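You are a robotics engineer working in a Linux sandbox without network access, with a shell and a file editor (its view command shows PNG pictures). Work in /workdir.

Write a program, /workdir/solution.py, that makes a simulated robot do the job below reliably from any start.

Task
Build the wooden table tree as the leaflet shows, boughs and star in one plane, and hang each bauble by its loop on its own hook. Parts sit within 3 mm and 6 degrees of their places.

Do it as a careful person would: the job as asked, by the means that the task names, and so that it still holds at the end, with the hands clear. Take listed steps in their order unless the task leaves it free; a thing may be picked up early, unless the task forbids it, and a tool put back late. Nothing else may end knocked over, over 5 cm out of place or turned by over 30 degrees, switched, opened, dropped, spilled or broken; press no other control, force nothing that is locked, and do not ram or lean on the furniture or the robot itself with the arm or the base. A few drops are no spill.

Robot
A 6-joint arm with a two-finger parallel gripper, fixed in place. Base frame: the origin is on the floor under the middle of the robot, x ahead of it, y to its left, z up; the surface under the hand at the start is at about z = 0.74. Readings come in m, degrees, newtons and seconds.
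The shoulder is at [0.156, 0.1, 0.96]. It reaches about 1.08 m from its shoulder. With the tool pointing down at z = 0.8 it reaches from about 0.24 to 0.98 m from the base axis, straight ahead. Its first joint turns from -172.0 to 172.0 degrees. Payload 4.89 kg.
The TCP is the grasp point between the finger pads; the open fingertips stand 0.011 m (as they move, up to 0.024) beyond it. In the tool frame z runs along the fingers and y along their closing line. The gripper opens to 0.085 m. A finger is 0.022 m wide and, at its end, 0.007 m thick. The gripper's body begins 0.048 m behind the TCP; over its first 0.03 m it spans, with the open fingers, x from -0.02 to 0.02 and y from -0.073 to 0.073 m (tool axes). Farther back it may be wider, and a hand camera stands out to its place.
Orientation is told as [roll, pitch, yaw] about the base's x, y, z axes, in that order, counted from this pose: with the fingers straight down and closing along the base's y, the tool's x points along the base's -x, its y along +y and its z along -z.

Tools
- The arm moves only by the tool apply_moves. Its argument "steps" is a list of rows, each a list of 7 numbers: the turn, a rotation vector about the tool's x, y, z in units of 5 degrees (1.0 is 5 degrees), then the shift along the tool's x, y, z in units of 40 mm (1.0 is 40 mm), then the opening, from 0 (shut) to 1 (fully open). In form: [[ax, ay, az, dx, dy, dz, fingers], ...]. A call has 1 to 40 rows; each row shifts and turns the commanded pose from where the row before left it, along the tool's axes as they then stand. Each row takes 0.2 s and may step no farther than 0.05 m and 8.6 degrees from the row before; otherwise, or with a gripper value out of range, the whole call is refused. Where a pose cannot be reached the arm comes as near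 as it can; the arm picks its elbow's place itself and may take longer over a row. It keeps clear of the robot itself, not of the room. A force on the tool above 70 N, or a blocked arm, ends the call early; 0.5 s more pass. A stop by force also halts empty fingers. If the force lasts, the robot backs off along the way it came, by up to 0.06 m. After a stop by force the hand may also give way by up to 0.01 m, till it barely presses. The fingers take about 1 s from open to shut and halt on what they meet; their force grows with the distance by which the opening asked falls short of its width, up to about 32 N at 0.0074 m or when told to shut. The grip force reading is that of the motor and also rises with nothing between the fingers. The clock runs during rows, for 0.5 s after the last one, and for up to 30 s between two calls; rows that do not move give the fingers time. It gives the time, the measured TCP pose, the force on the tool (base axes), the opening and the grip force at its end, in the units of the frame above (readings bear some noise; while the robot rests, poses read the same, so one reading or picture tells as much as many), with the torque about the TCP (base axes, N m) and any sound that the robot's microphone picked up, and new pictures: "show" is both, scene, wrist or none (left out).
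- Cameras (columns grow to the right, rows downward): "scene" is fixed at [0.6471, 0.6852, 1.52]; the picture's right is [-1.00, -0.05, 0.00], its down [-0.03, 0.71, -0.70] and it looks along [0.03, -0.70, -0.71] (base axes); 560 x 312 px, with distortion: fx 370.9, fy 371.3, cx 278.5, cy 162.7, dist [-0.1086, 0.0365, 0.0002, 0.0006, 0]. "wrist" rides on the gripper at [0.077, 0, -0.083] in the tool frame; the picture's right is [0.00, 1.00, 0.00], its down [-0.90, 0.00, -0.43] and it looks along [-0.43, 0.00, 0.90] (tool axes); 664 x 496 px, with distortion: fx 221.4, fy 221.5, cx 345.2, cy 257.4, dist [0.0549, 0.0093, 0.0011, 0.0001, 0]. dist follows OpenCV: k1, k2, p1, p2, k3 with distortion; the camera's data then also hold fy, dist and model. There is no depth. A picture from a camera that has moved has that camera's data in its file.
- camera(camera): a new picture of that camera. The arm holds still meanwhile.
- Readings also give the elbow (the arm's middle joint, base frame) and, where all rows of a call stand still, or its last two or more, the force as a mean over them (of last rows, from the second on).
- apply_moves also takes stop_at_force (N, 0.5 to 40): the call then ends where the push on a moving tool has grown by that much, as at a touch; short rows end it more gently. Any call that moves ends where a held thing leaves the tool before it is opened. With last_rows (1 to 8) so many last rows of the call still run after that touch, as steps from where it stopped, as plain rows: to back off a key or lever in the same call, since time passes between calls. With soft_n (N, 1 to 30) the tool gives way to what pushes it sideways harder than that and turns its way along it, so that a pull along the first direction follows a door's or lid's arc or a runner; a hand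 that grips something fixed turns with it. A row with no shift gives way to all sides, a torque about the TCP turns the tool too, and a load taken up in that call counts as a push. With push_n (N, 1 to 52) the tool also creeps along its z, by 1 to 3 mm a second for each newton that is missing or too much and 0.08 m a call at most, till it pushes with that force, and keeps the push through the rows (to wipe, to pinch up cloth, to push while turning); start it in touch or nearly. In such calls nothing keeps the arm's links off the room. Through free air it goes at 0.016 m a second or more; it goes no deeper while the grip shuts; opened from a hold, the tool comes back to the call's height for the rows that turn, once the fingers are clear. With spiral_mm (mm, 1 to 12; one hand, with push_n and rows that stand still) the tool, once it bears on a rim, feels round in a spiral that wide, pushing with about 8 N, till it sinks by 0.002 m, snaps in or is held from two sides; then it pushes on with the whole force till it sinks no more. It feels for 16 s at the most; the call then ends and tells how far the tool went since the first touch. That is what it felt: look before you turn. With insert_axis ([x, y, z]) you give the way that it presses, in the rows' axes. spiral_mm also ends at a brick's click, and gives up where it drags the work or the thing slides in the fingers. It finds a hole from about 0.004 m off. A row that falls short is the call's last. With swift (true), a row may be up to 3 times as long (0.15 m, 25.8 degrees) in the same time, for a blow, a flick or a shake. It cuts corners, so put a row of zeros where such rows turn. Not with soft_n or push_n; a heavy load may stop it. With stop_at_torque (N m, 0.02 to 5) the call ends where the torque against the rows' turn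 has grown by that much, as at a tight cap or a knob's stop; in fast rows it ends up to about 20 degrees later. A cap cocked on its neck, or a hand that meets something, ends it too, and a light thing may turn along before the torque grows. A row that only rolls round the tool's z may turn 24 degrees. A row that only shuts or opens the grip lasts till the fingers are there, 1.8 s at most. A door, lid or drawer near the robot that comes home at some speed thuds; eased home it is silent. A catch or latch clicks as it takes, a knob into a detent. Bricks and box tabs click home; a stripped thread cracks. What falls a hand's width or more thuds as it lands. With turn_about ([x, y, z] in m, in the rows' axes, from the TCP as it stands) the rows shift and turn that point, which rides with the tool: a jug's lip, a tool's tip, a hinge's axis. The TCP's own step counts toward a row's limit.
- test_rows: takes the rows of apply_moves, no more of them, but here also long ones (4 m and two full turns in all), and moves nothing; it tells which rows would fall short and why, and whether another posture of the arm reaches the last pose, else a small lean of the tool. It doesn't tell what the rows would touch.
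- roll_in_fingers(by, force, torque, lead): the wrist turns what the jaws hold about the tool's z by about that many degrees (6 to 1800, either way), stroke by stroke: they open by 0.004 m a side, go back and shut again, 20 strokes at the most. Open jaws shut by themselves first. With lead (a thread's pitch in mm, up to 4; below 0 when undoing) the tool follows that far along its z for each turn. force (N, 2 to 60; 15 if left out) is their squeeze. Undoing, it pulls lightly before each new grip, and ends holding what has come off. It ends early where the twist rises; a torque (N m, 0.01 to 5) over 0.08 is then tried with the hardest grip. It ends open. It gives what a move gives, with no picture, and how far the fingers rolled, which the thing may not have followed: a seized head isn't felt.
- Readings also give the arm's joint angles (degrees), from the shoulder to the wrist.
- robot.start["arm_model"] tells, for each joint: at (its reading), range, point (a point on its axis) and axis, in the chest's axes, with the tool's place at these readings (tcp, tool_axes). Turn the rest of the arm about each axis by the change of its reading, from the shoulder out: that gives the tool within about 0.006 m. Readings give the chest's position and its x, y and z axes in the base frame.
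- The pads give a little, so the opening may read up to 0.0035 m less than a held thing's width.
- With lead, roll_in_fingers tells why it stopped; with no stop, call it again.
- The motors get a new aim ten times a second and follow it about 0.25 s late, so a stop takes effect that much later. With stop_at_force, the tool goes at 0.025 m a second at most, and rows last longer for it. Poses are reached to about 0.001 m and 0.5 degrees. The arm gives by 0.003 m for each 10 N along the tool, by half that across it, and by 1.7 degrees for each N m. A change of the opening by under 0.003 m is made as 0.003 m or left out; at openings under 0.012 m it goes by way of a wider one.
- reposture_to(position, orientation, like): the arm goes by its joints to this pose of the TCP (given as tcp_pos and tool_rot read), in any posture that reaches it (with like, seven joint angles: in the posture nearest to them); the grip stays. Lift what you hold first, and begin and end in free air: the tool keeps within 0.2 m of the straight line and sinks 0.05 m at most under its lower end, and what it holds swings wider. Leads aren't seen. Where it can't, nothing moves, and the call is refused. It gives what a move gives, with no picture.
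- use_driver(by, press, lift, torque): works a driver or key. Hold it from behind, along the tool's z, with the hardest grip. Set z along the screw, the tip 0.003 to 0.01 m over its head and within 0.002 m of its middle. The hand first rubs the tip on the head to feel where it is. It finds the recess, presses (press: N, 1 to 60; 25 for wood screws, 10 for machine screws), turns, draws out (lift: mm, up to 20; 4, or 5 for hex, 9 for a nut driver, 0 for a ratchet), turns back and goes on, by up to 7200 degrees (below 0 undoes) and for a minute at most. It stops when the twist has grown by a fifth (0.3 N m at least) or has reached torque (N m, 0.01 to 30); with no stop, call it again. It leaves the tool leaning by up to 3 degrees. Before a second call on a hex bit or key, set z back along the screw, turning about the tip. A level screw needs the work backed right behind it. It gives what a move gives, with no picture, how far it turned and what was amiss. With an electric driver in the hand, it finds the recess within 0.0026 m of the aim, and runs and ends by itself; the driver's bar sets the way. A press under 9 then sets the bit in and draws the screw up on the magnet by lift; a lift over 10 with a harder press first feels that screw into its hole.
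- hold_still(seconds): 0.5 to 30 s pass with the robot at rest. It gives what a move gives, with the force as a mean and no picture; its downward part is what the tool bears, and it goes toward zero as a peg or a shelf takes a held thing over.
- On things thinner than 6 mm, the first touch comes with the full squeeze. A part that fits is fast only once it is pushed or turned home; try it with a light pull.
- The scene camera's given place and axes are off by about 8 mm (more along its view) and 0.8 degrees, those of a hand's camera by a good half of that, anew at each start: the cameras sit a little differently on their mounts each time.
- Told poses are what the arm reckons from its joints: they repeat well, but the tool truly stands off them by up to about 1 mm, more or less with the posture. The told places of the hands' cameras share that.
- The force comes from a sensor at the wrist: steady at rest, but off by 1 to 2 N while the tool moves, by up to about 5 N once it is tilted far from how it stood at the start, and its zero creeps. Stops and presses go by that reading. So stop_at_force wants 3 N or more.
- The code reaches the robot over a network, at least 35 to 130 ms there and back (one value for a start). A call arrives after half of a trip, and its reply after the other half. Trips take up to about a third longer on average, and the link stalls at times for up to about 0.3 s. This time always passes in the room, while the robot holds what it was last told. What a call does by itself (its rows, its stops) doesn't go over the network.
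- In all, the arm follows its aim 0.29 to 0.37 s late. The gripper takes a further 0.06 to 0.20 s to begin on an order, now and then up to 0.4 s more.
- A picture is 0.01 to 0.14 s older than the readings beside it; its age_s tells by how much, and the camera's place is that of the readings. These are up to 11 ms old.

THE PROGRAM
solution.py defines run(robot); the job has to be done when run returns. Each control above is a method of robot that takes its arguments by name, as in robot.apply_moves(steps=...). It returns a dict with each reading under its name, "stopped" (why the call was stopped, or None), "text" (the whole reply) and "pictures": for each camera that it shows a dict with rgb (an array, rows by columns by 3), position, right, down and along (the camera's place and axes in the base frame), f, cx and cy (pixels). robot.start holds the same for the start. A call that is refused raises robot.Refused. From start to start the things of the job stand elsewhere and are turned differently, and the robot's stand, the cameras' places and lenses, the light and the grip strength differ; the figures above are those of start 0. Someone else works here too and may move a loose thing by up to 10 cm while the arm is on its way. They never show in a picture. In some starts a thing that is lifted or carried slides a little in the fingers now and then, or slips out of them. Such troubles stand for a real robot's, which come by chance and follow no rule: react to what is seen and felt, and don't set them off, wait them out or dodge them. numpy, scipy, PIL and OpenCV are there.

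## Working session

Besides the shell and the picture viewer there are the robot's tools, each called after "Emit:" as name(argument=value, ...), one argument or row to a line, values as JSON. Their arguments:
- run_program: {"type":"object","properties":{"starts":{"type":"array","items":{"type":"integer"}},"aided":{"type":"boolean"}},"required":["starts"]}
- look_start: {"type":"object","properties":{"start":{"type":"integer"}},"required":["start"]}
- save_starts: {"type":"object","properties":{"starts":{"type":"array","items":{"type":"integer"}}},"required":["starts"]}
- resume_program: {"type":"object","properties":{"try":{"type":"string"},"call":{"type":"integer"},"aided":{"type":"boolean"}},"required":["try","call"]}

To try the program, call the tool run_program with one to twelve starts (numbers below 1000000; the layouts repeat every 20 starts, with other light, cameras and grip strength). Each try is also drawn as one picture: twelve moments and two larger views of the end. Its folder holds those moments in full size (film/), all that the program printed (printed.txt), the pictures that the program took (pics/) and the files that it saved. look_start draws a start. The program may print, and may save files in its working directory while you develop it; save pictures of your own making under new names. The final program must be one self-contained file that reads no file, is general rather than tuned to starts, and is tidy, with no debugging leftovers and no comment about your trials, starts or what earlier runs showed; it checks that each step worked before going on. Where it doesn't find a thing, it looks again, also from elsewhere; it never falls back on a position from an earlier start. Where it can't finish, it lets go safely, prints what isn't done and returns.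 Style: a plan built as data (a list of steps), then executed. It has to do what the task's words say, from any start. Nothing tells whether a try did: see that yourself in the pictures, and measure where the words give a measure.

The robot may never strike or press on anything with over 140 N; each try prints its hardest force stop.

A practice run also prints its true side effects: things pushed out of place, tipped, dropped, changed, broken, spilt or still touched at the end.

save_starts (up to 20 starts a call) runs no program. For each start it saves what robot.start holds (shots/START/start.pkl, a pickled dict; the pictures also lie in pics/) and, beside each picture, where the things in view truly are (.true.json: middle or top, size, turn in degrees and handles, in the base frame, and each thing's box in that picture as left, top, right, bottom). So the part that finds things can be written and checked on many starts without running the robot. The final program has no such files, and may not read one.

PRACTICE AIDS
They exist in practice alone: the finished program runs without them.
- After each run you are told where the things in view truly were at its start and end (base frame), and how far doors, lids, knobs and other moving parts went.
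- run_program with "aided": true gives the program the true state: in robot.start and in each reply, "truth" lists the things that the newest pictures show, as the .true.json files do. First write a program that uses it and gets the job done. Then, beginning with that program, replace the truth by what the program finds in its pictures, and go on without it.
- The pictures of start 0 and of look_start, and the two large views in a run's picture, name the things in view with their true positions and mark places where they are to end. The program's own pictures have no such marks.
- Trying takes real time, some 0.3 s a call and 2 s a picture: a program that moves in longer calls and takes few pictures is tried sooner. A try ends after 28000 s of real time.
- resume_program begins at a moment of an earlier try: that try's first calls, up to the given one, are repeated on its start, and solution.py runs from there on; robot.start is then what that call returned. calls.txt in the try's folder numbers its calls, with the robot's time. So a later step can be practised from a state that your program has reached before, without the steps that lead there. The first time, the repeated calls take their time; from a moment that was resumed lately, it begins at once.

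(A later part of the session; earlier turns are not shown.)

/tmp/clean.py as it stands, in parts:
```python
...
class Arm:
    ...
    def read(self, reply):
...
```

Emit:
run_program(
  starts=[144,145,146,147,148,149,150,151,152,153,154,163],
  aided=true,
)

```text
start 144: the program ran to its end; ended at 560 s after 183 calls; force stops 0; side effects: none; picture: runs/036_start144/film.png
truly, at the start (base frame, m): round tree foot middle [0.578, -0.181, 0.758], turned -25.0 degrees; stepped tree trunk middle [0.857, -0.097, 0.878], turned -136.0 degrees; tree star middle [0.509, -0.408, 0.802], turned -130.0 degrees; long fir bough middle [0.783, 0.116, 0.757], turned 138.0 degrees; looped red bauble middle [0.392, -0.272, 0.785], turned -130.0 degrees; looped red bauble middle [0.354, -0.319, 0.785], turned -130.0 degrees; medium fir bough middle [0.705, 0.085, 0.757], turned -63.0 degrees; looped silver bauble middle [0.435, -0.308, 0.785], turned -130.0 degrees; looped silver bauble middle [0.397, -0.354, 0.785], turned -130.0 degrees; short fir bough middle [0.664, -0.001, 0.757], turned -40.0 degrees; looped blue bauble middle [0.478, -0.344, 0.785], turned -130.0 degrees; looped blue bauble middle [0.44, -0.39, 0.785], turned -130.0 degrees; trunk holder block middle [0.857, -0.097, 0.755], turned -136.0 degrees; tree leaflet middle [0.761, -0.397, 0.873], turned -135.0 degrees; dimpled bauble board middle [0.438, -0.35, 0.753], turned -130.0 degrees
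truly, at the end (base frame, m): round tree foot middle [0.578, -0.181, 0.758], turned -24.0 degrees; stepped tree trunk middle [0.578, -0.181, 0.879], turned -115.0 degrees; tree star middle [0.578, -0.182, 1.026], turned 66.0 degrees; long fir bough middle [0.578, -0.182, 0.845], turned -114.0 degrees; looped red bauble middle [0.527, -0.296, 0.81], turned -116.0 degrees; looped red bauble middle [0.628, -0.068, 0.81], turned -116.0 degrees; medium fir bough middle [0.578, -0.181, 0.909], turned 65.0 degrees; looped silver bauble middle [0.539, -0.266, 0.874], turned -114.0 degrees; looped silver bauble middle [0.617, -0.097, 0.874], turned -113.0 degrees; short fir bough middle [0.578, -0.182, 0.973], turned 65.0 degrees; looped blue bauble middle [0.553, -0.237, 0.938], turned -113.0 degrees; looped blue bauble middle [0.603, -0.126, 0.938], turned 65.0 degrees; dimpled bauble board middle [0.439, -0.35, 0.753], turned -130.0 degrees; tree leaflet middle [0.761, -0.397, 0.873], turned -135.0 degrees
The tree is built and its baubles hang.

start 145: the program ran to its end; ended at 583 s after 194 calls; force stops 0; side effects: none; picture: runs/036_start145/film.png
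truly, at the start (base frame, m): round tree foot middle [0.33, -0.472, 0.758], turned 138.0 degrees; stepped tree trunk middle [0.524, -0.571, 0.878], turned -151.0 degrees; tree star middle [0.132, -0.665, 0.802], turned -173.0 degrees; long fir bough middle [0.723, -0.547, 0.757], turned -113.0 degrees; looped red bauble middle [0.14, -0.486, 0.785], turned -173.0 degrees; looped red bauble middle [0.08, -0.493, 0.785], turned -173.0 degrees; medium fir bough middle [0.63, -0.469, 0.757], turned -90.0 degrees; looped silver bauble middle [0.147, -0.542, 0.785], turned -173.0 degrees; looped silver bauble middle [0.087, -0.549, 0.785], turned -173.0 degrees; short fir bough middle [0.533, -0.404, 0.757], turned 72.0 degrees; looped blue bauble middle [0.154, -0.597, 0.785], turned -173.0 degrees; looped blue bauble middle [0.094, -0.605, 0.785], turned -173.0 degrees; dimpled bauble board middle [0.12, -0.574, 0.753], turned -173.0 degrees; tree leaflet middle [0.308, -0.819, 0.873], turned 180.0 degrees
truly, at the end (base frame, m): round tree foot middle [0.33, -0.472, 0.758], turned 138.0 degrees; stepped tree trunk middle [0.33, -0.472, 0.879], turned -133.0 degrees; tree star middle [0.33, -0.472, 1.026], turned -44.0 degrees; long fir bough middle [0.33, -0.472, 0.845], turned -44.0 degrees; looped red bauble middle [0.24, -0.386, 0.81], turned -46.0 degrees; looped red bauble middle [0.42, -0.558, 0.81], turned 131.0 degrees; medium fir bough middle [0.33, -0.472, 0.909], turned -43.0 degrees; looped silver bauble middle [0.262, -0.409, 0.874], turned 141.0 degrees; looped silver bauble middle [0.398, -0.535, 0.874], turned 132.0 degrees; short fir bough middle [0.33, -0.472, 0.973], turned 136.0 degrees; looped blue bauble middle [0.286, -0.43, 0.938],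 turned 135.0 degrees; looped blue bauble middle [0.373, -0.514, 0.938], turned 134.0 degrees; trunk holder block middle [0.524, -0.571, 0.755], turned -151.0 degrees
The tree is built and its baubles hang.

start 146: the program ran to its end; ended at 590 s after 190 calls; force stops 0; side effects: none; picture: runs/036_start146/film.png
truly, at the start (base frame, m): round tree foot middle [0.629, -0.082, 0.758], turned -87.0 degrees; stepped tree trunk middle [0.852, 0.022, 0.878], turned -142.0 degrees; tree star middle [0.487, -0.27, 0.802], turned -144.0 degrees; long fir bough middle [0.843, 0.248, 0.757], turned -41.0 degrees; looped red bauble middle [0.408, -0.109, 0.785], turned -144.0 degrees; looped red bauble middle [0.359, -0.144, 0.785], turned -144.0 degrees; medium fir bough middle [0.752, 0.176, 0.757], turned 124.0 degrees; looped silver bauble middle [0.441, -0.155, 0.785], turned -144.0 degrees; looped silver bauble middle [0.392, -0.19, 0.785], turned -144.0 degrees; short fir bough middle [0.692, 0.15, 0.757], turned -44.0 degrees; looped blue bauble middle [0.474, -0.2, 0.785], turned -144.0 degrees; looped blue bauble middle [0.425, -0.235, 0.785], turned -144.0 degrees; dimpled bauble board middle [0.434, -0.196, 0.753], turned -144.0 degrees; tree leaflet middle [0.781, -0.294, 0.873], turned -135.0 degrees
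truly, at the end (base frame, m): round tree foot middle [0.629, -0.082, 0.758], turned -87.0 degrees; stepped tree trunk middle [0.629, -0.082, 0.879], turned -177.0 degrees; tree star middle [0.629, -0.082, 1.026], turned -176.0 degrees; long fir bough middle [0.629, -0.082, 0.845], turned 3.0 degrees; looped red bauble middle [0.504, -0.089, 0.81], turned 5.0 degrees; looped red bauble middle [0.753, -0.075, 0.81], turned -179.0 degrees; medium fir bough middle [0.629, -0.082, 0.909], turned -177.0 degrees; looped silver bauble middle [0.536, -0.088, 0.874], turned -179.0 degrees; looped silver bauble middle [0.722, -0.076, 0.874], turned 3.0 degrees; short fir bough middle [0.629, -0.082, 0.973], turned 3.0 degrees; looped blue bauble middle [0.568, -0.085, 0.938], turned -179.0 degrees; looped blue bauble middle [0.69, -0.079, 0.938], turned 1.0 degrees; trunk holder block middle [0.851, 0.022, 0.755], turned -142.0 degrees; tree leaflet middle [0.781, -0.294, 0.873], turned -135.0 degrees; dimpled bauble board middle [0.434, -0.196, 0.753], turned -144.0 degrees
The tree is built and its baubles hang.

start 147: the program ran to its end; ended at 587 s after 190 calls; force stops 0; side effects: none; picture: runs/036_start147/film.png
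truly, at the start (base frame, m): round tree foot middle [0.554, -0.084, 0.758], turned -19.0 degrees; stepped tree trunk middle [0.833, -0.005, 0.878], turned -152.0 degrees; tree star middle [0.475, -0.347, 0.802], turned -131.0 degrees; long fir bough middle [0.832, 0.209, 0.757], turned 111.0 degrees; looped red bauble middle [0.361, -0.209, 0.785], turned -131.0 degrees; looped red bauble middle [0.321, -0.254, 0.785], turned -131.0 degrees; medium fir bough middle [0.713, 0.158, 0.757], turned -32.0 degrees; looped silver bauble middle [0.403, -0.246, 0.785], turned -131.0 degrees; looped silver bauble middle [0.364, -0.291, 0.785], turned -131.0 degrees; short fir bough middle [0.654, 0.04, 0.757], turned -36.0 degrees; looped blue bauble middle [0.445, -0.282, 0.785], turned -131.0 degrees; looped blue bauble middle [0.406, -0.328, 0.785], turned -131.0 degrees; trunk holder block middle [0.833, -0.005, 0.755], turned -152.0 degrees
truly, at the end (base frame, m): round tree foot middle [0.554, -0.084, 0.758], turned -19.0 degrees; stepped tree trunk middle [0.554, -0.084, 0.879], turned -109.0 degrees; tree star middle [0.554, -0.084, 1.026], turned -109.0 degrees; long fir bough middle [0.554, -0.084, 0.845], turned -109.0 degrees; looped red bauble middle [0.513, -0.202, 0.81], turned -110.0 degrees; looped red bauble middle [0.595, 0.034, 0.81], turned -115.0 degrees; medium fir bough middle [0.554, -0.084, 0.909], turned 71.0 degrees; looped silver bauble middle [0.524, -0.171, 0.874], turned -111.0 degrees; looped silver bauble middle [0.584, 0.004, 0.874], turned -112.0 degrees; short fir bough middle [0.554, -0.084, 0.973], turned -109.0 degrees; looped blue bauble middle [0.574, -0.026, 0.938], turned 69.0 degrees; looped blue bauble middle [0.536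, -0.141, 0.939], turned 68.0 degrees
The tree is built and its baubles hang.

start 148: the program ran to its end; ended at 583 s after 185 calls; force stops 0; side effects: none; picture: runs/036_start148/film.png
truly, at the start (base frame, m): round tree foot middle [0.647, -0.015, 0.758], turned -138.0 degrees; stepped tree trunk middle [0.945, -0.035, 0.878], turned -142.0 degrees; tree star middle [0.488, -0.224, 0.802], turned -145.0 degrees; long fir bough middle [0.859, 0.255, 0.757], turned -52.0 degrees; looped red bauble middle [0.411, -0.062, 0.785], turned -145.0 degrees; looped red bauble middle [0.361, -0.097, 0.785], turned -145.0 degrees; medium fir bough middle [0.83, 0.171, 0.757], turned -55.0 degrees; looped silver bauble middle [0.443, -0.108, 0.785], turned -145.0 degrees; looped silver bauble middle [0.394, -0.143, 0.785], turned -145.0 degrees; short fir bough middle [0.692, 0.141, 0.757], turned -58.0 degrees; looped blue bauble middle [0.475, -0.154, 0.785], turned -145.0 degrees; looped blue bauble middle [0.426, -0.188, 0.785], turned -145.0 degrees
truly, at the end (base frame, m): round tree foot middle [0.647, -0.015, 0.758], turned -138.0 degrees; stepped tree trunk middle [0.647, -0.014, 0.879], turned -48.0 degrees; tree star middle [0.647, -0.015, 1.026], turned -138.0 degrees; long fir bough middle [0.647, -0.014, 0.845], turned 41.0 degrees; looped red bauble middle [0.553, -0.097, 0.81], turned 41.0 degrees; looped red bauble middle [0.741, 0.068, 0.81], turned -140.0 degrees; medium fir bough middle [0.647, -0.014, 0.909], turned 42.0 degrees; looped silver bauble middle [0.578, -0.076, 0.874], turned -139.0 degrees; looped silver bauble middle [0.717, 0.048, 0.874], turned -139.0 degrees; short fir bough middle [0.647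, -0.014, 0.973], turned 42.0 degrees; looped blue bauble middle [0.602, -0.055, 0.938], turned -140.0 degrees; looped blue bauble middle [0.693, 0.026, 0.938], turned 41.0 degrees; dimpled bauble board middle [0.435, -0.149, 0.753], turned -145.0 degrees; tree leaflet middle [0.746, -0.242, 0.873], turned -128.0 degrees
The tree is built and its baubles hang.

start 149: the program ran to its end; ended at 619 s after 194 calls; force stops 0; side effects: none; picture: runs/036_start149/film.png
truly, at the start (base frame, m): round tree foot middle [0.633, -0.119, 0.758], turned -68.0 degrees; stepped tree trunk middle [0.822, -0.041, 0.878], turned -130.0 degrees; tree star middle [0.539, -0.307, 0.802], turned -137.0 degrees; long fir bough middle [0.893, 0.156, 0.757], turned -38.0 degrees; looped red bauble middle [0.44, -0.158, 0.785], turned -137.0 degrees; looped red bauble middle [0.396, -0.199, 0.785], turned -137.0 degrees; medium fir bough middle [0.813, 0.114, 0.757], turned -29.0 degrees; looped silver bauble middle [0.478, -0.199, 0.785], turned -137.0 degrees; looped silver bauble middle [0.435, -0.24, 0.785], turned -137.0 degrees; short fir bough middle [0.581, 0.084, 0.757], turned 29.0 degrees; looped blue bauble middle [0.517, -0.24, 0.785], turned -137.0 degrees; looped blue bauble middle [0.473, -0.281, 0.785], turned -137.0 degrees
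truly, at the end (base frame, m): round tree foot middle [0.633, -0.119, 0.758], turned -68.0 degrees; stepped tree trunk middle [0.633, -0.119, 0.879], turned -69.0 degrees; tree star middle [0.633, -0.119, 1.026], turned -159.0 degrees; long fir bough middle [0.633, -0.119, 0.845], turned 22.0 degrees; looped red bauble middle [0.517, -0.164, 0.811], turned -158.0 degrees; looped red bauble middle [0.749, -0.072, 0.81], turned 16.0 degrees; medium fir bough middle [0.633, -0.119, 0.909], turned 21.0 degrees; looped silver bauble middle [0.547, -0.153, 0.874], turned -157.0 degrees; looped silver bauble middle [0.72, -0.085, 0.874], turned 21.0 degrees; short fir bough middle [0.633, -0.118, 0.973], turned 21.0 degrees; looped blue bauble middle [0.69, -0.096, 0.938], turned 21.0 degrees; looped blue bauble middle [0.577, -0.14, 0.938], turned -159.0 degrees; trunk holder block middle [0.822, -0.041, 0.755], turned -130.0 degrees; dimpled bauble board middle [0.476, -0.241, 0.753], turned -137.0 degrees; tree leaflet middle [0.796, -0.291, 0.873], turned -135.0 degrees
The tree is built and its baubles hang.

start 150: the program ran to its end; ended at 591 s after 192 calls; force stops 0; side effects: none; picture: runs/036_start150/film.png
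truly, at the start (base frame, m): round tree foot middle [0.554, -0.127, 0.758], turned -51.0 degrees; stepped tree trunk middle [0.899, -0.095, 0.878], turned -107.0 degrees; tree star middle [0.453, -0.309, 0.802], turned -135.0 degrees; long fir bough middle [0.965, 0.092, 0.757], turned -46.0 degrees; looped red bauble middle [0.349, -0.163, 0.785], turned -135.0 degrees; looped red bauble middle [0.306, -0.205, 0.785], turned -135.0 degrees; medium fir bough middle [0.782, 0.117, 0.757], turned 164.0 degrees; looped silver bauble middle [0.388, -0.202, 0.785], turned -135.0 degrees; looped silver bauble middle [0.346, -0.245, 0.785], turned -135.0 degrees; short fir bough middle [0.715, 0.008, 0.757], turned -36.0 degrees; looped blue bauble middle [0.428, -0.242, 0.785], turned -135.0 degrees; looped blue bauble middle [0.386, -0.284, 0.785], turned -135.0 degrees; capless gold bauble middle [0.878, 0.341, 0.782], turned -135.0 degrees
truly, at the end (base frame, m): round tree foot middle [0.553, -0.127, 0.758], turned -50.0 degrees; stepped tree trunk middle [0.553, -0.127, 0.879], turned -140.0 degrees; tree star middle [0.553, -0.127, 1.026], turned -140.0 degrees; long fir bough middle [0.554, -0.127, 0.845], turned 40.0 degrees; looped red bauble middle [0.458, -0.207, 0.81], turned -143.0 degrees; looped red bauble middle [0.65, -0.047, 0.81], turned 36.0 degrees; medium fir bough middle [0.553, -0.127, 0.909], turned -140.0 degrees; looped silver bauble middle [0.482, -0.187, 0.875], turned -142.0 degrees; looped silver bauble middle [0.625, -0.068, 0.874], turned 38.0 degrees; short fir bough middle [0.553, -0.127, 0.973], turned -140.0 degrees; looped blue bauble middle [0.6, -0.088, 0.938], turned 37.0 degrees; looped blue bauble middle [0.507, -0.166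, 0.938], turned -140.0 degrees; dimpled bauble board middle [0.388, -0.244, 0.753], turned -135.0 degrees
The tree is built and its baubles hang.

start 151: the program ran to its end; ended at 527 s after 187 calls; force stops 0; side effects: none; picture: runs/036_start151/film.png
truly, at the start (base frame, m): round tree foot middle [0.653, -0.21, 0.758], turned 177.0 degrees; stepped tree trunk middle [0.888, -0.113, 0.878], turned -172.0 degrees; tree star middle [0.526, -0.384, 0.802], turned -137.0 degrees; long fir bough middle [0.942, 0.04, 0.757], turned -55.0 degrees; looped red bauble middle [0.427, -0.234, 0.785], turned -137.0 degrees; looped red bauble middle [0.384, -0.275, 0.785], turned -137.0 degrees; medium fir bough middle [0.761, 0.075, 0.757], turned -45.0 degrees; looped silver bauble middle [0.466, -0.275, 0.785], turned -137.0 degrees; looped silver bauble middle [0.422, -0.316, 0.785], turned -137.0 degrees; short fir bough middle [0.696, 0.013, 0.757], turned 168.0 degrees; looped blue bauble middle [0.504, -0.316, 0.785], turned -137.0 degrees; looped blue bauble middle [0.46, -0.357, 0.785], turned -137.0 degrees
truly, at the end (base frame, m): round tree foot middle [0.653, -0.21, 0.758], turned 177.0 degrees; stepped tree trunk middle [0.653, -0.21, 0.879], turned 176.0 degrees; tree star middle [0.654, -0.21, 1.026], turned 86.0 degrees; long fir bough middle [0.654, -0.209, 0.845], turned -94.0 degrees; looped red bauble middle [0.663, -0.085, 0.81], turned 87.0 degrees; looped red bauble middle [0.644, -0.334, 0.81], turned -94.0 degrees; medium fir bough middle [0.653, -0.21, 0.909], turned -94.0 degrees; looped silver bauble middle [0.661, -0.117, 0.874], turned 87.0 degrees; looped silver bauble middle [0.646, -0.302,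 0.874], turned -93.0 degrees; short fir bough middle [0.653, -0.21, 0.973], turned 85.0 degrees; looped blue bauble middle [0.658, -0.149, 0.938], turned 83.0 degrees; looped blue bauble middle [0.648, -0.271, 0.938], turned -95.0 degrees; dimpled bauble board middle [0.465, -0.318, 0.753], turned -137.0 degrees; tree leaflet middle [0.774, -0.431, 0.873], turned -136.0 degrees
The tree is built and its baubles hang.

start 152: the program ran to its end; ended at 566 s after 197 calls; force stops 0; side effects: none; picture: runs/036_start152/film.png
truly, at the start (base frame, m): round tree foot middle [0.652, -0.094, 0.758], turned -167.0 degrees; stepped tree trunk middle [0.952, -0.072, 0.878], turned -163.0 degrees; tree star middle [0.582, -0.317, 0.802], turned -119.0 degrees; long fir bough middle [0.898, 0.166, 0.757], turned -30.0 degrees; looped red bauble middle [0.442, -0.204, 0.785], turned -119.0 degrees; looped red bauble middle [0.412, -0.257, 0.785], turned -119.0 degrees; medium fir bough middle [0.863, 0.092, 0.757], turned -45.0 degrees; looped silver bauble middle [0.491, -0.232, 0.785], turned -119.0 degrees; looped silver bauble middle [0.461, -0.284, 0.785], turned -119.0 degrees; short fir bough middle [0.722, 0.077, 0.757], turned -37.0 degrees; looped blue bauble middle [0.539, -0.259, 0.785], turned -119.0 degrees; looped blue bauble middle [0.51, -0.311, 0.785], turned -119.0 degrees; dimpled bauble board middle [0.501, -0.272, 0.753], turned -119.0 degrees; tree leaflet middle [0.799, -0.363, 0.873], turned -132.0 degrees
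truly, at the end (base frame, m): round tree foot middle [0.651, -0.094, 0.758], turned -166.0 degrees; stepped tree trunk middle [0.651, -0.094, 0.879], turned -166.0 degrees; tree star middle [0.651, -0.094, 1.026], turned -75.0 degrees; long fir bough middle [0.651, -0.094, 0.845], turned -76.0 degrees; looped red bauble middle [0.62, 0.027, 0.81], turned 102.0 degrees; looped red bauble middle [0.681, -0.215, 0.81], turned 110.0 degrees; medium fir bough middle [0.651, -0.094, 0.909], turned -76.0 degrees; looped silver bauble middle [0.629, -0.004, 0.874], turned 103.0 degrees; looped silver bauble middle [0.673, -0.184, 0.874], turned 102.0 degrees; short fir bough middle [0.651, -0.094, 0.973], turned -76.0 degrees; looped blue bauble middle [0.636, -0.035, 0.938], turned 105.0 degrees; looped blue bauble middle [0.666, -0.153, 0.938], turned 104.0 degrees; dimpled bauble board middle [0.501, -0.272, 0.753], turned -119.0 degrees; tree leaflet middle [0.799, -0.363, 0.873], turned -132.0 degrees
The tree is built and its baubles hang.

start 153: the program ran to its end; ended at 618 s after 204 calls; force stops 0; side effects: none; picture: runs/036_start153/film.png
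truly, at the start (base frame, m): round tree foot middle [0.273, -0.504, 0.758], turned -162.0 degrees; stepped tree trunk middle [0.474, -0.698, 0.878], turned -168.0 degrees; tree star middle [0.054, -0.553, 0.802], turned 180.0 degrees; long fir bough middle [0.576, -0.542, 0.757], turned 97.0 degrees; looped red bauble middle [0.084, -0.376, 0.785], turned 180.0 degrees; looped red bauble middle [0.024, -0.376, 0.785], turned 180.0 degrees; medium fir bough middle [0.506, -0.512, 0.757], turned -95.0 degrees; looped silver bauble middle [0.084, -0.432, 0.785], turned 180.0 degrees; looped silver bauble middle [0.024, -0.432, 0.785], turned 180.0 degrees; short fir bough middle [0.424, -0.469, 0.757], turned -102.0 degrees; looped blue bauble middle [0.084, -0.488, 0.785], turned 180.0 degrees; looped blue bauble middle [0.024, -0.488, 0.785], turned 180.0 degrees; dimpled bauble board middle [0.054, -0.461, 0.753], turned 180.0 degrees; tree leaflet middle [0.166, -0.782, 0.873], turned 177.0 degrees
truly, at the end (base frame, m): round tree foot middle [0.274, -0.504, 0.758], turned -162.0 degrees; stepped tree trunk middle [0.274, -0.504, 0.879], turned -163.0 degrees; tree star middle [0.274, -0.503, 1.026], turned 17.0 degrees; long fir bough middle [0.273, -0.504, 0.845], turned -163.0 degrees; looped red bauble middle [0.154, -0.54, 0.81], turned 18.0 degrees; looped red bauble middle [0.393, -0.467, 0.81], turned -161.0 degrees; medium fir bough middle [0.274, -0.503, 0.909], turned 17.0 degrees; looped silver bauble middle [0.185, -0.531, 0.874], turned 19.0 degrees; looped silver bauble middle [0.362, -0.475, 0.874], turned -165.0 degrees; short fir bough middle [0.274, -0.503, 0.973], turned 17.0 degrees; looped blue bauble middle [0.215, -0.521, 0.938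], turned 22.0 degrees; looped blue bauble middle [0.332, -0.485, 0.938], turned -160.0 degrees; dimpled bauble board middle [0.054, -0.461, 0.753], turned 180.0 degrees; tree leaflet middle [0.166, -0.782, 0.873], turned 177.0 degrees
The tree is built and its baubles hang.

start 154: the program ran to its end; ended at 595 s after 206 calls; force stops 0; side effects: none; picture: runs/036_start154/film.png
truly, at the start (base frame, m): round tree foot middle [0.586, -0.226, 0.758], turned -111.0 degrees; stepped tree trunk middle [0.835, -0.094, 0.878], turned -132.0 degrees; tree star middle [0.428, -0.386, 0.802], turned -134.0 degrees; long fir bough middle [0.841, 0.131, 0.757], turned -34.0 degrees; looped red bauble middle [0.322, -0.241, 0.785], turned -134.0 degrees; looped red bauble middle [0.28, -0.284, 0.785], turned -134.0 degrees; medium fir bough middle [0.717, 0.094, 0.757], turned 115.0 degrees; looped silver bauble middle [0.362, -0.28, 0.785], turned -134.0 degrees; looped silver bauble middle [0.32, -0.323, 0.785], turned -134.0 degrees; short fir bough middle [0.655, -0.083, 0.757], turned -43.0 degrees; looped blue bauble middle [0.402, -0.319, 0.785], turned -134.0 degrees; looped blue bauble middle [0.36, -0.362, 0.785], turned -134.0 degrees; dimpled bauble board middle [0.362, -0.322, 0.753], turned -134.0 degrees
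truly, at the end (base frame, m): round tree foot middle [0.586, -0.226, 0.758], turned -111.0 degrees; stepped tree trunk middle [0.586, -0.226, 0.879], turned -111.0 degrees; tree star middle [0.586, -0.226, 1.026], turned -111.0 degrees; long fir bough middle [0.586, -0.226, 0.845], turned -112.0 degrees; looped red bauble middle [0.632, -0.11, 0.81], turned 68.0 degrees; looped red bauble middle [0.541, -0.342, 0.81], turned 68.0 degrees; medium fir bough middle [0.586, -0.226, 0.909], turned 68.0 degrees; looped silver bauble middle [0.62, -0.14, 0.874], turned 64.0 degrees; looped silver bauble middle [0.552, -0.312, 0.874], turned 69.0 degrees; short fir bough middle [0.586, -0.226, 0.973], turned -111.0 degrees; looped blue bauble middle [0.609, -0.169, 0.938], turned 66.0 degrees; looped blue bauble middle [0.564, -0.283, 0.938], turned 69.0 degrees; dimpled bauble board middle [0.362, -0.322, 0.753], turned -134.0 degrees; tree leaflet middle [0.761, -0.397, 0.873], turned -135.0 degrees
The tree is built and its baubles hang.

start 163: the program ran to its end; ended at 789 s after 228 calls; force stops 0; side effects: none; picture: runs/036_start163/film.png
truly, at the start (base frame, m): round tree foot middle [0.73, -0.077, 0.758], turned 106.0 degrees; stepped tree trunk middle [0.938, 0.016, 0.878], turned -138.0 degrees; tree star middle [0.569, -0.226, 0.802], turned -121.0 degrees; long fir bough middle [0.993, 0.191, 0.757], turned 107.0 degrees; looped red bauble middle [0.432, -0.11, 0.785], turned -121.0 degrees; looped red bauble middle [0.402, -0.162, 0.785], turned -121.0 degrees; medium fir bough middle [0.807, 0.197, 0.757], turned -50.0 degrees; looped silver bauble middle [0.48, -0.139, 0.785], turned -121.0 degrees; looped silver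 bauble middle [0.45, -0.19, 0.785], turned -121.0 degrees; short fir bough middle [0.627, 0.098, 0.757], turned 60.0 degrees; looped blue bauble middle [0.529, -0.167, 0.785], turned -121.0 degrees; looped blue bauble middle [0.498, -0.219, 0.785], turned -121.0 degrees
truly, at the end (base frame, m): round tree foot middle [0.73, -0.077, 0.758], turned 106.0 degrees; stepped tree trunk middle [0.731, -0.077, 0.879], turned -164.0 degrees; tree star middle [0.731, -0.077, 1.026], turned -163.0 degrees; long fir bough middle [0.73, -0.077, 0.845], turned -163.0 degrees; looped red bauble middle [0.61, -0.112, 0.81], turned -163.0 degrees; looped red bauble middle [0.85, -0.04, 0.81], turned 11.0 degrees; medium fir bough middle [0.731, -0.076, 0.909], turned 17.0 degrees; looped silver bauble middle [0.642, -0.103, 0.874], turned -163.0 degrees; looped silver bauble middle [0.819, -0.049, 0.874], turned 15.0 degrees; short fir bough middle [0.731, -0.077, 0.973], turned 16.0 degrees; looped blue bauble middle [0.789, -0.06, 0.938], turned 16.0 degrees; looped blue bauble middle [0.672, -0.094, 0.938], turned -164.0 degrees; trunk holder block middle [0.938, 0.016, 0.755], turned -138.0 degrees; tree leaflet middle [0.869, -0.274, 0.873], turned -135.0 degrees; dimpled bauble board middle [0.49, -0.179, 0.753], turned -121.0 degrees
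Setback: the red bauble 2 cannot be brought to its place.
Setback: the red bauble 2 cannot be brought to its place.
The tree is built and its baubles hang.
```

```bash
cd /workdir; cat src/*.py > backup/v6.py; awk '/== take red bauble 2/{f=1} /== take silver bauble 1/{f=0} f' runs/036_start163/trace.txt | grep -vE "^    #|BALL" | cut -c1-175 | head -90
```

```text
== take red bauble 2 after #121
  way hang red bauble 2 cost 3.04 lean 25 grip [ 3.39 -0.   18.16] att [ 16.24  23.02 169.78] 1.4s
  fit72 BAUBLE v2 sup 0.85 moved [-0.59 -0.5  -0.25] [-0.3  -0.19  0.02] -> [ 402.68 -160.73  775.75] yaw -120.59 up [0.35 0.01]
  fit73 BAUBLE v1 sup 0.94 moved [-0.27 -0.19  0.04] [ 0.37 -1.42 -0.67] -> [ 402.66 -160.41  775.79] yaw -121.26 up [0.76 1.41]
  fit74 BAUBLE v3 sup 0.81 moved [ 0.09 -0.16  0.12] [-0.    0.02  0.68] -> [ 402.5  -160.73  775.87] yaw -119.91 up [ 0.35 -0.01]
== hang red bauble 2 after #126
  way hang red bauble 2 cost 1.81 lean 25 grip [ 3.89 -0.13 18.32] att [ 16.58  22.25 166.85] 0.0s
  fit75 BAUBLE v2 sup 0.45 moved [0.73 1.14 4.14] [ 3.67 -0.16  0.37] -> [ 3.13 -1.17 14.19] yaw -1.33 up [-24.32   3.46]
  fit77 BAUBLE v2 sup 0.64 moved [ 0.52 -0.14  0.32] [ 2.28 -0.22  1.35] -> [ 4.85 -0.56 11.73] yaw -2.42 up [-24.4    2.07]
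  load SLID [3.32 0.49 5.64] [ 2.28 -0.22  1.35]
  fit78 long bough v2 sup 0.76 moved [1.41 0.24 0.11] [-0.02 -0.35  0.47] -> [730.09 -76.85 828.35] yaw -163.26 up [0.12 0.76]
  way hang red bauble 2 None 0.2s
!! hang: the red bauble 2 cannot be brought to its place
  way hang red bauble 2 None 0.1s
  way lay red bauble 2 cost 2.04 lean 25 grip [ 0.61 -0.12 12.69] att [0. 0. 0.] 0.1s
== lay red bauble 2 after #130
  way lay red bauble 2 cost 2.04 lean 25 grip [ 0.61 -0.12 12.69] att [0. 0. 0.] 0.0s
  fit79 BAUBLE v1 sup 0.89 moved [ 0.03 -0.6   0.79] [ 0.39 -0.26 -0.41] -> [ 4.58  0.07 11.01] yaw -1.96 up [-24.62   2.48]
  fit81 BAUBLE v1 sup 0.89 moved [ 0.06 -0.03  0.09] [ 0.37 -0.25 -0.41] -> [ 4.63  0.09 10.94] yaw -1.96 up [-24.61   2.45]
  load  [ 0.03 -0.6   0.79] [ 0.39 -0.26 -0.41]
  way lay red bauble 2 cost 3.86 lean 26 grip [ 0.62  0.57 11.9 ] att [  1.57 -11.93 -14.95] 0.0s
== let_go red bauble 2 after #135
== seek red bauble 2 after #137
== find_fallen red bauble 2 after #137
  sightings ['[ 400.46 -160.47  766.  ] yaw 0.00 up [0. 0.]', '[619.46 -79.47 766.  ] yaw 0.00 up [0. 0.]', '[ 637.46 -136.47  766.  ] yaw 0.00 up [0. 0.]'] 1.6s
  sightings ['[ 399.46 -161.47  766.  ] yaw 0.00 up [0. 0.]'] 0.9s
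  fit83 BAUBLE v3 sup 0.72 moved [-0.01  0.05  0.06] [-5.04  4.8   1.23] -> [ 402.3  -161.82  776.02] yaw 37.07 up [10.33 13.78]
  fit85 BAUBLE v3 sup 0.50 moved [-0.09  0.04  0.01] [ 0.98 -2.71  0.23] -> [ 387.73 -172.01  751.87] yaw 24.34 up [41.24 17.28]
  fit86 LOOP v3 sup 0.80 moved [-0. -0.  0.] [-0.06  0.02  0.01] -> [ 402.3  -161.82  776.02] yaw 37.08 up [10.31 13.83]
  way hang red bauble 2 cost 3.99 lean 27 grip [-4.39 -1.28 16.72] att [-22.59  12.82 -16.25] 3.1s
== take red bauble 2 after #143
  way hang red bauble 2 cost 3.99 lean 27 grip [-4.39 -1.28 16.72] att [-22.59  12.82 -16.25] 1.9s
  fit87 BAUBLE v2 sup 0.92 moved [ 1.48  0.39 -0.82] [0.57 1.34 0.81] -> [ 403.04 -160.86  774.78] yaw 37.81 up [11.7  14.11]
  fit88 BAUBLE v1 sup 0.90 moved [-0.43  0.26  0.59] [-0.32  2.24  1.39] -> [ 402.67 -160.77  775.45] yaw 39.12 up [13.15 15.66]
  fit89 BAUBLE v3 sup 0.81 moved [-0.34  0.18  0.39] [ 0.42 -0.5   0.88] -> [ 402.75 -160.83  775.24] yaw 38.77 up [11.6  13.49]
== hang red bauble 2 after #148
  way hang red bauble 2 cost 4.93 lean 28 grip [-4.01 -0.75 16.09] att [-22.28  13.42 -19.2 ] 0.0s
  fit90 BAUBLE v1 sup 0.59 moved [-0.57 -1.12  1.97] [1.1  0.11 0.39] -> [ 3.68 -1.   14.02] yaw -171.03 up [-26.93  -0.54]
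  fit92 BAUBLE v1 sup 0.81 moved [-0.59 -0.08  0.23] [1.05 0.21 0.49] -> [ 5.04 -0.82 12.57] yaw -171.14 up [-27.02  -0.51]
  load SLID [-2.46 -1.22  2.62] [1.05 0.21 0.49]
  fit93 long bough v1 sup 0.78 moved [-0.05  0.04  0.  ] [ 0.03 -0.01 -0.06] -> [730.14 -76.88 828.35] yaw -163.33 up [0.12 0.8 ]
  way hang red bauble 2 None 0.1s
!! hang: the red bauble 2 cannot be brought to its place
  way hang red bauble 2 None 0.1s
  way lay red bauble 2 cost 2.05 lean 28 grip [-1.6   0.73 13.45] att [0. 0. 0.] 0.0s
== lay red bauble 2 after #150
  way lay red bauble 2 cost 2.05 lean 28 grip [-1.6   0.73 13.45] att [0. 0. 0.] 0.0s
  fit94 BAUBLE v1 sup 0.72 moved [-0.26  0.76  0.15] [-0.13  0.07  0.67] -> [ 5.1  -0.03 12.36] yaw -171.90 up [-27.1   -0.39]
  fit96 BAUBLE v1 sup 0.71 moved [-0.18  0.04  0.13] [-0.08  0.08  0.69] -> [ 5.17 -0.01 12.26] yaw -171.91 up [-27.1   -0.44]
  load  [-0.26  0.76  0.15] [-0.13  0.07  0.67]
  way lay red bauble 2 cost 2.05 lean 28 grip [-1.36 -0.05 13.3 ] att [0. 0. 0.] 0.0s
== let_go red bauble 2 after #154
== seek red bauble 2 after #156
== find_fallen red bauble 2 after #156
  sightings ['[ 401.23 -160.23  766.  ] yaw 0.00 up [0. 0.]', '[620.23 -82.23 766.  ] yaw 0.00 up [0. 0.]', '[ 638.23 -136.23  766.  ] yaw 0.00 up [0. 0.]'] 0.9s
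  sightings ['[ 400.23 -161.23  766.  ] yaw 0.00 up [0. 0.]'] 0.9s
  fit98 BAUBLE v3 sup 0.70 moved [ 0.05 -0.04  0.2 ] [ 1.04  3.72 -7.65] -> [ 401.91 -161.96  776.53] yaw -117.52 up [-13.29  -7.74]
  fit100 BAUBLE v3 sup 0.59 moved [-0.43  0.28  0.34] [-0.83 -3.38 -1.71] -> [ 387.87 -172.29  752.34] yaw 21.90 up [30.87 14.71]
  fit101 LOOP v3 sup 0.79 moved [0. 0. 0.] [ 0.03  0.01 -0.23] -> [ 401.91 -161.96  776.53] yaw -117.75 up [-13.32  -7.73]
  way hang red bauble 2 cost 6.26 lean 37 grip [-7.26  1.28 16.94] att [-12.38  22.37 -21.68] 3.6s
== take red bauble 2 after #162
  way hang red bauble 2 cost 6.26 lean 37 grip [-7.26  1.28 16.94] att [-12.38  22.37 -21.68] 3.9s
  fit102 BAUBLE v2 sup 0.80 moved [ 0.59 -0.35 -0.43] [-0.91  0.44 -1.46] -> [ 401.45 -162.24  775.94] yaw -118.95 up [-12.7   -8.57]
  fit103 BAUBLE v1 sup 0.76 moved [ 1.68  0.79 -0.48] [-0.17  0.31 -0.6 ] -> [ 401.44 -164.    775.16] yaw -119.52 up [-12.71  -8.92]
  fit104 BAUBLE v3 sup 0.74 moved [-0.01  0.08 -0.06] [-0.03  0.17 -0.53] -> [ 401.54 -162.27  775.89] yaw -119.47 up [-12.76  -8.73]
== hang red bauble 2 after #167
  way hang red bauble 2 cost 4.56 lean 38 grip [-7.46  0.95 17.22] att [-12.38  22.37 -21.68] 0.0s
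  fit105 BAUBLE v1 sup 0.80 moved [ 0.33 -0.71  0.16] [3.14 0.09 0.  ] -> [ 4.97 -0.8  18.14] yaw -154.49 up [-32.01 -14.25]
  fit107 BAUBLE v1 sup 0.72 moved [ 0.07 -0.04  0.01] [ 2.96  0.1  -0.64] -> [ 4.83 -0.82 18.35] yaw -153.67 up [-32.08 -14.09]
  load  [ 0.33 -0.71  0.16] [3.14 0.09 0.  ]
  fit108 long bough v1 sup 0.90 moved [-0.11 -0.22  0.04] [-0.08 -0.08  0.07] -> [730.19 -76.64 828.39] yaw -163.26 up [0.22 0.74]
  way hang red bauble 2 cost 6.32 lean 38 grip [-7.81  2.59 16.93] att [-11.81  22.72 -24.62] 0.0s
  fit109 BAUBLE v1 sup 0.77 moved [-0.07  0.11  0.07] [-0.09  0.03 -0.33] -> [ 4.94 -0.69 18.04] yaw -154.08 up [-32.07 -14.18]
  fit111 BAUBLE v1 sup 0.77 moved [-0.05 -0.01  0.04] [-0.09  0.03 -0.35] -> [ 4.95 -0.69 18.02] yaw -154.04 up [-32.07 -14.19]
  load  [-0.07  0.11  0.07] [-0.09  0.03 -0.33]
  fit112 BAUBLE v1 sup 0.73 moved [-0.07  0.2  -0.15] [-0.12  0.06 -0.31] -> [ 4.99 -0.44 18.13] yaw -153.68 up [-32.16 -14.1 ]
  fit114 BAUBLE v1 sup 0.71 moved [-0.08 -0.01  0.05] [-0.13  0.06 -0.34] -> [ 4.94 -0.44 18.21] yaw -153.65 up [-32.16 -14.09]
  load  [-0.07  0.2  -0.15] [-0.12  0.06 -0.31]
== let_go red bauble 2 after #171
  fit115 BAUBLE v1 sup 0.80 moved [-0.96 -1.03 -1.14] [-1.73  1.66 -5.25] -> [849.93 -39.87 799.92] yaw -168.52 up [-0.97 -1.34]
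  way hang silver bauble 1 cost 0.18 lean 30 grip [ 4.89 -0.   18.03] att [0. 0. 0.] 0.1s
```

```bash
cd /workdir && cat > dev/t68.py <<'EOF'
import sys,re,glob
# calls per phase where more than usual; slides; troubles
usual={'survey':13,'take':5,'seat':12,'let_go':4,'hang':5}
for p in sorted(glob.glob(f'/workdir/runs/{sys.argv[1]}_*/trace.txt')):
    tr=open(p).read(); ph=re.findall(r'^== (\w+) (.*?) ?after #(\d+)',tr,re.M); out=[]
    for a,b in zip(ph,ph[1:]):
        n=int(b[2])-int(a[2])
        if n>usual.get(a[0],-1)+(a[0]=='take'): out.append(f'{a[0]} {a[1]}:{n}')
    sl=[m for m in re.findall(r'load SLID \[(.*?)\] \[(.*?)\]',tr)]
    print(p.split('/')[3],out,'slid',[round(float(m[0].split()[2])) for m in sl],'tight',tr.count('~~'),re.findall(r'real \d+s',tr))
EOF
python3 dev/t68.py 035; python3 dev/t68.py 036
```

```text
035_start132 [] slid [-3] tight 0 ['real 1980s']
035_start133 ['hang blue bauble 1:6'] slid [-3, 3, 2, 2] tight 0 ['real 1938s']
035_start134 [] slid [] tight 0 ['real 1931s']
035_start135 ['hang silver bauble 2:6'] slid [] tight 0 ['real 1958s']
035_start136 [] slid [] tight 0 ['real 1962s']
035_start137 [] slid [] tight 0 ['real 1983s']
035_start138 ['seat medium bough:17'] slid [6, 2, 5] tight 0 ['real 2028s']
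035_start139 ['seat trunk:13', 'hang silver bauble 2:6', 'hang blue bauble 2:6'] slid [] tight 0 ['real 1934s']
035_start140 ['follow long bough:8'] slid [-5, -2, 5] tight 0 ['real 2078s']
035_start141 ['seat trunk:13', 'hang red bauble 2:6'] slid [-2, 6] tight 0 ['real 2055s']
035_start142 ['set_down long bough:2', 'seek long bough:0', 'find_fallen long bough:6', 'lay long bough:4', 'seek long bough:3', 'follow medium bough:8'] slid [6, -3, 4, 3] tight 1 ['real 2395s']
035_start143 ['hang silver bauble 2:6'] slid [2, 3] tight 0 ['real 2048s']
036_start144 [] slid [] tight 0 ['real 940s']
036_start145 ['seat medium bough:19'] slid [-4, 4] tight 0 ['real 1035s']
036_start146 ['hang silver bauble 2:6', 'seek blue bauble 1:3'] slid [-4, 3] tight 0 ['real 1060s']
036_start147 ['hang silver bauble 2:7'] slid [] tight 0 ['real 1011s']
036_start148 ['hang blue bauble 2:6'] slid [] tight 0 ['real 949s']
036_start149 ['follow medium bough:8', 'hang red bauble 2:6', 'hang silver bauble 2:6'] slid [-3, -4] tight 2 ['real 1063s']
036_start150 ['hang red bauble 2:6', 'hang silver bauble 2:6'] slid [] tight 0 ['real 992s']
036_start151 [] slid [] tight 0 ['real 871s']
036_start152 ['seat trunk:13', 'seat long bough:13', 'seat medium bough:17'] slid [2, 6, 3] tight 0 ['real 1057s']
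036_start153 ['seat trunk:13', 'seat star:28', 'hang blue bauble 1:6'] slid [-7] tight 1 ['real 1150s']
036_start154 ['follow long bough:8', 'seat short bough:29'] slid [] tight 0 ['real 1052s']
036_start163 ['lay red bauble 2:5', 'seek red bauble 2:0', 'find_fallen red bauble 2:6', 'lay red bauble 2:4', 'seek red bauble 2:0', 'find_fallen red bauble 2:6', 'hang silver bauble 2:6'] slid [-3, -4, -2, 6, 3, 3] tight 0 ['real 1503s']
```

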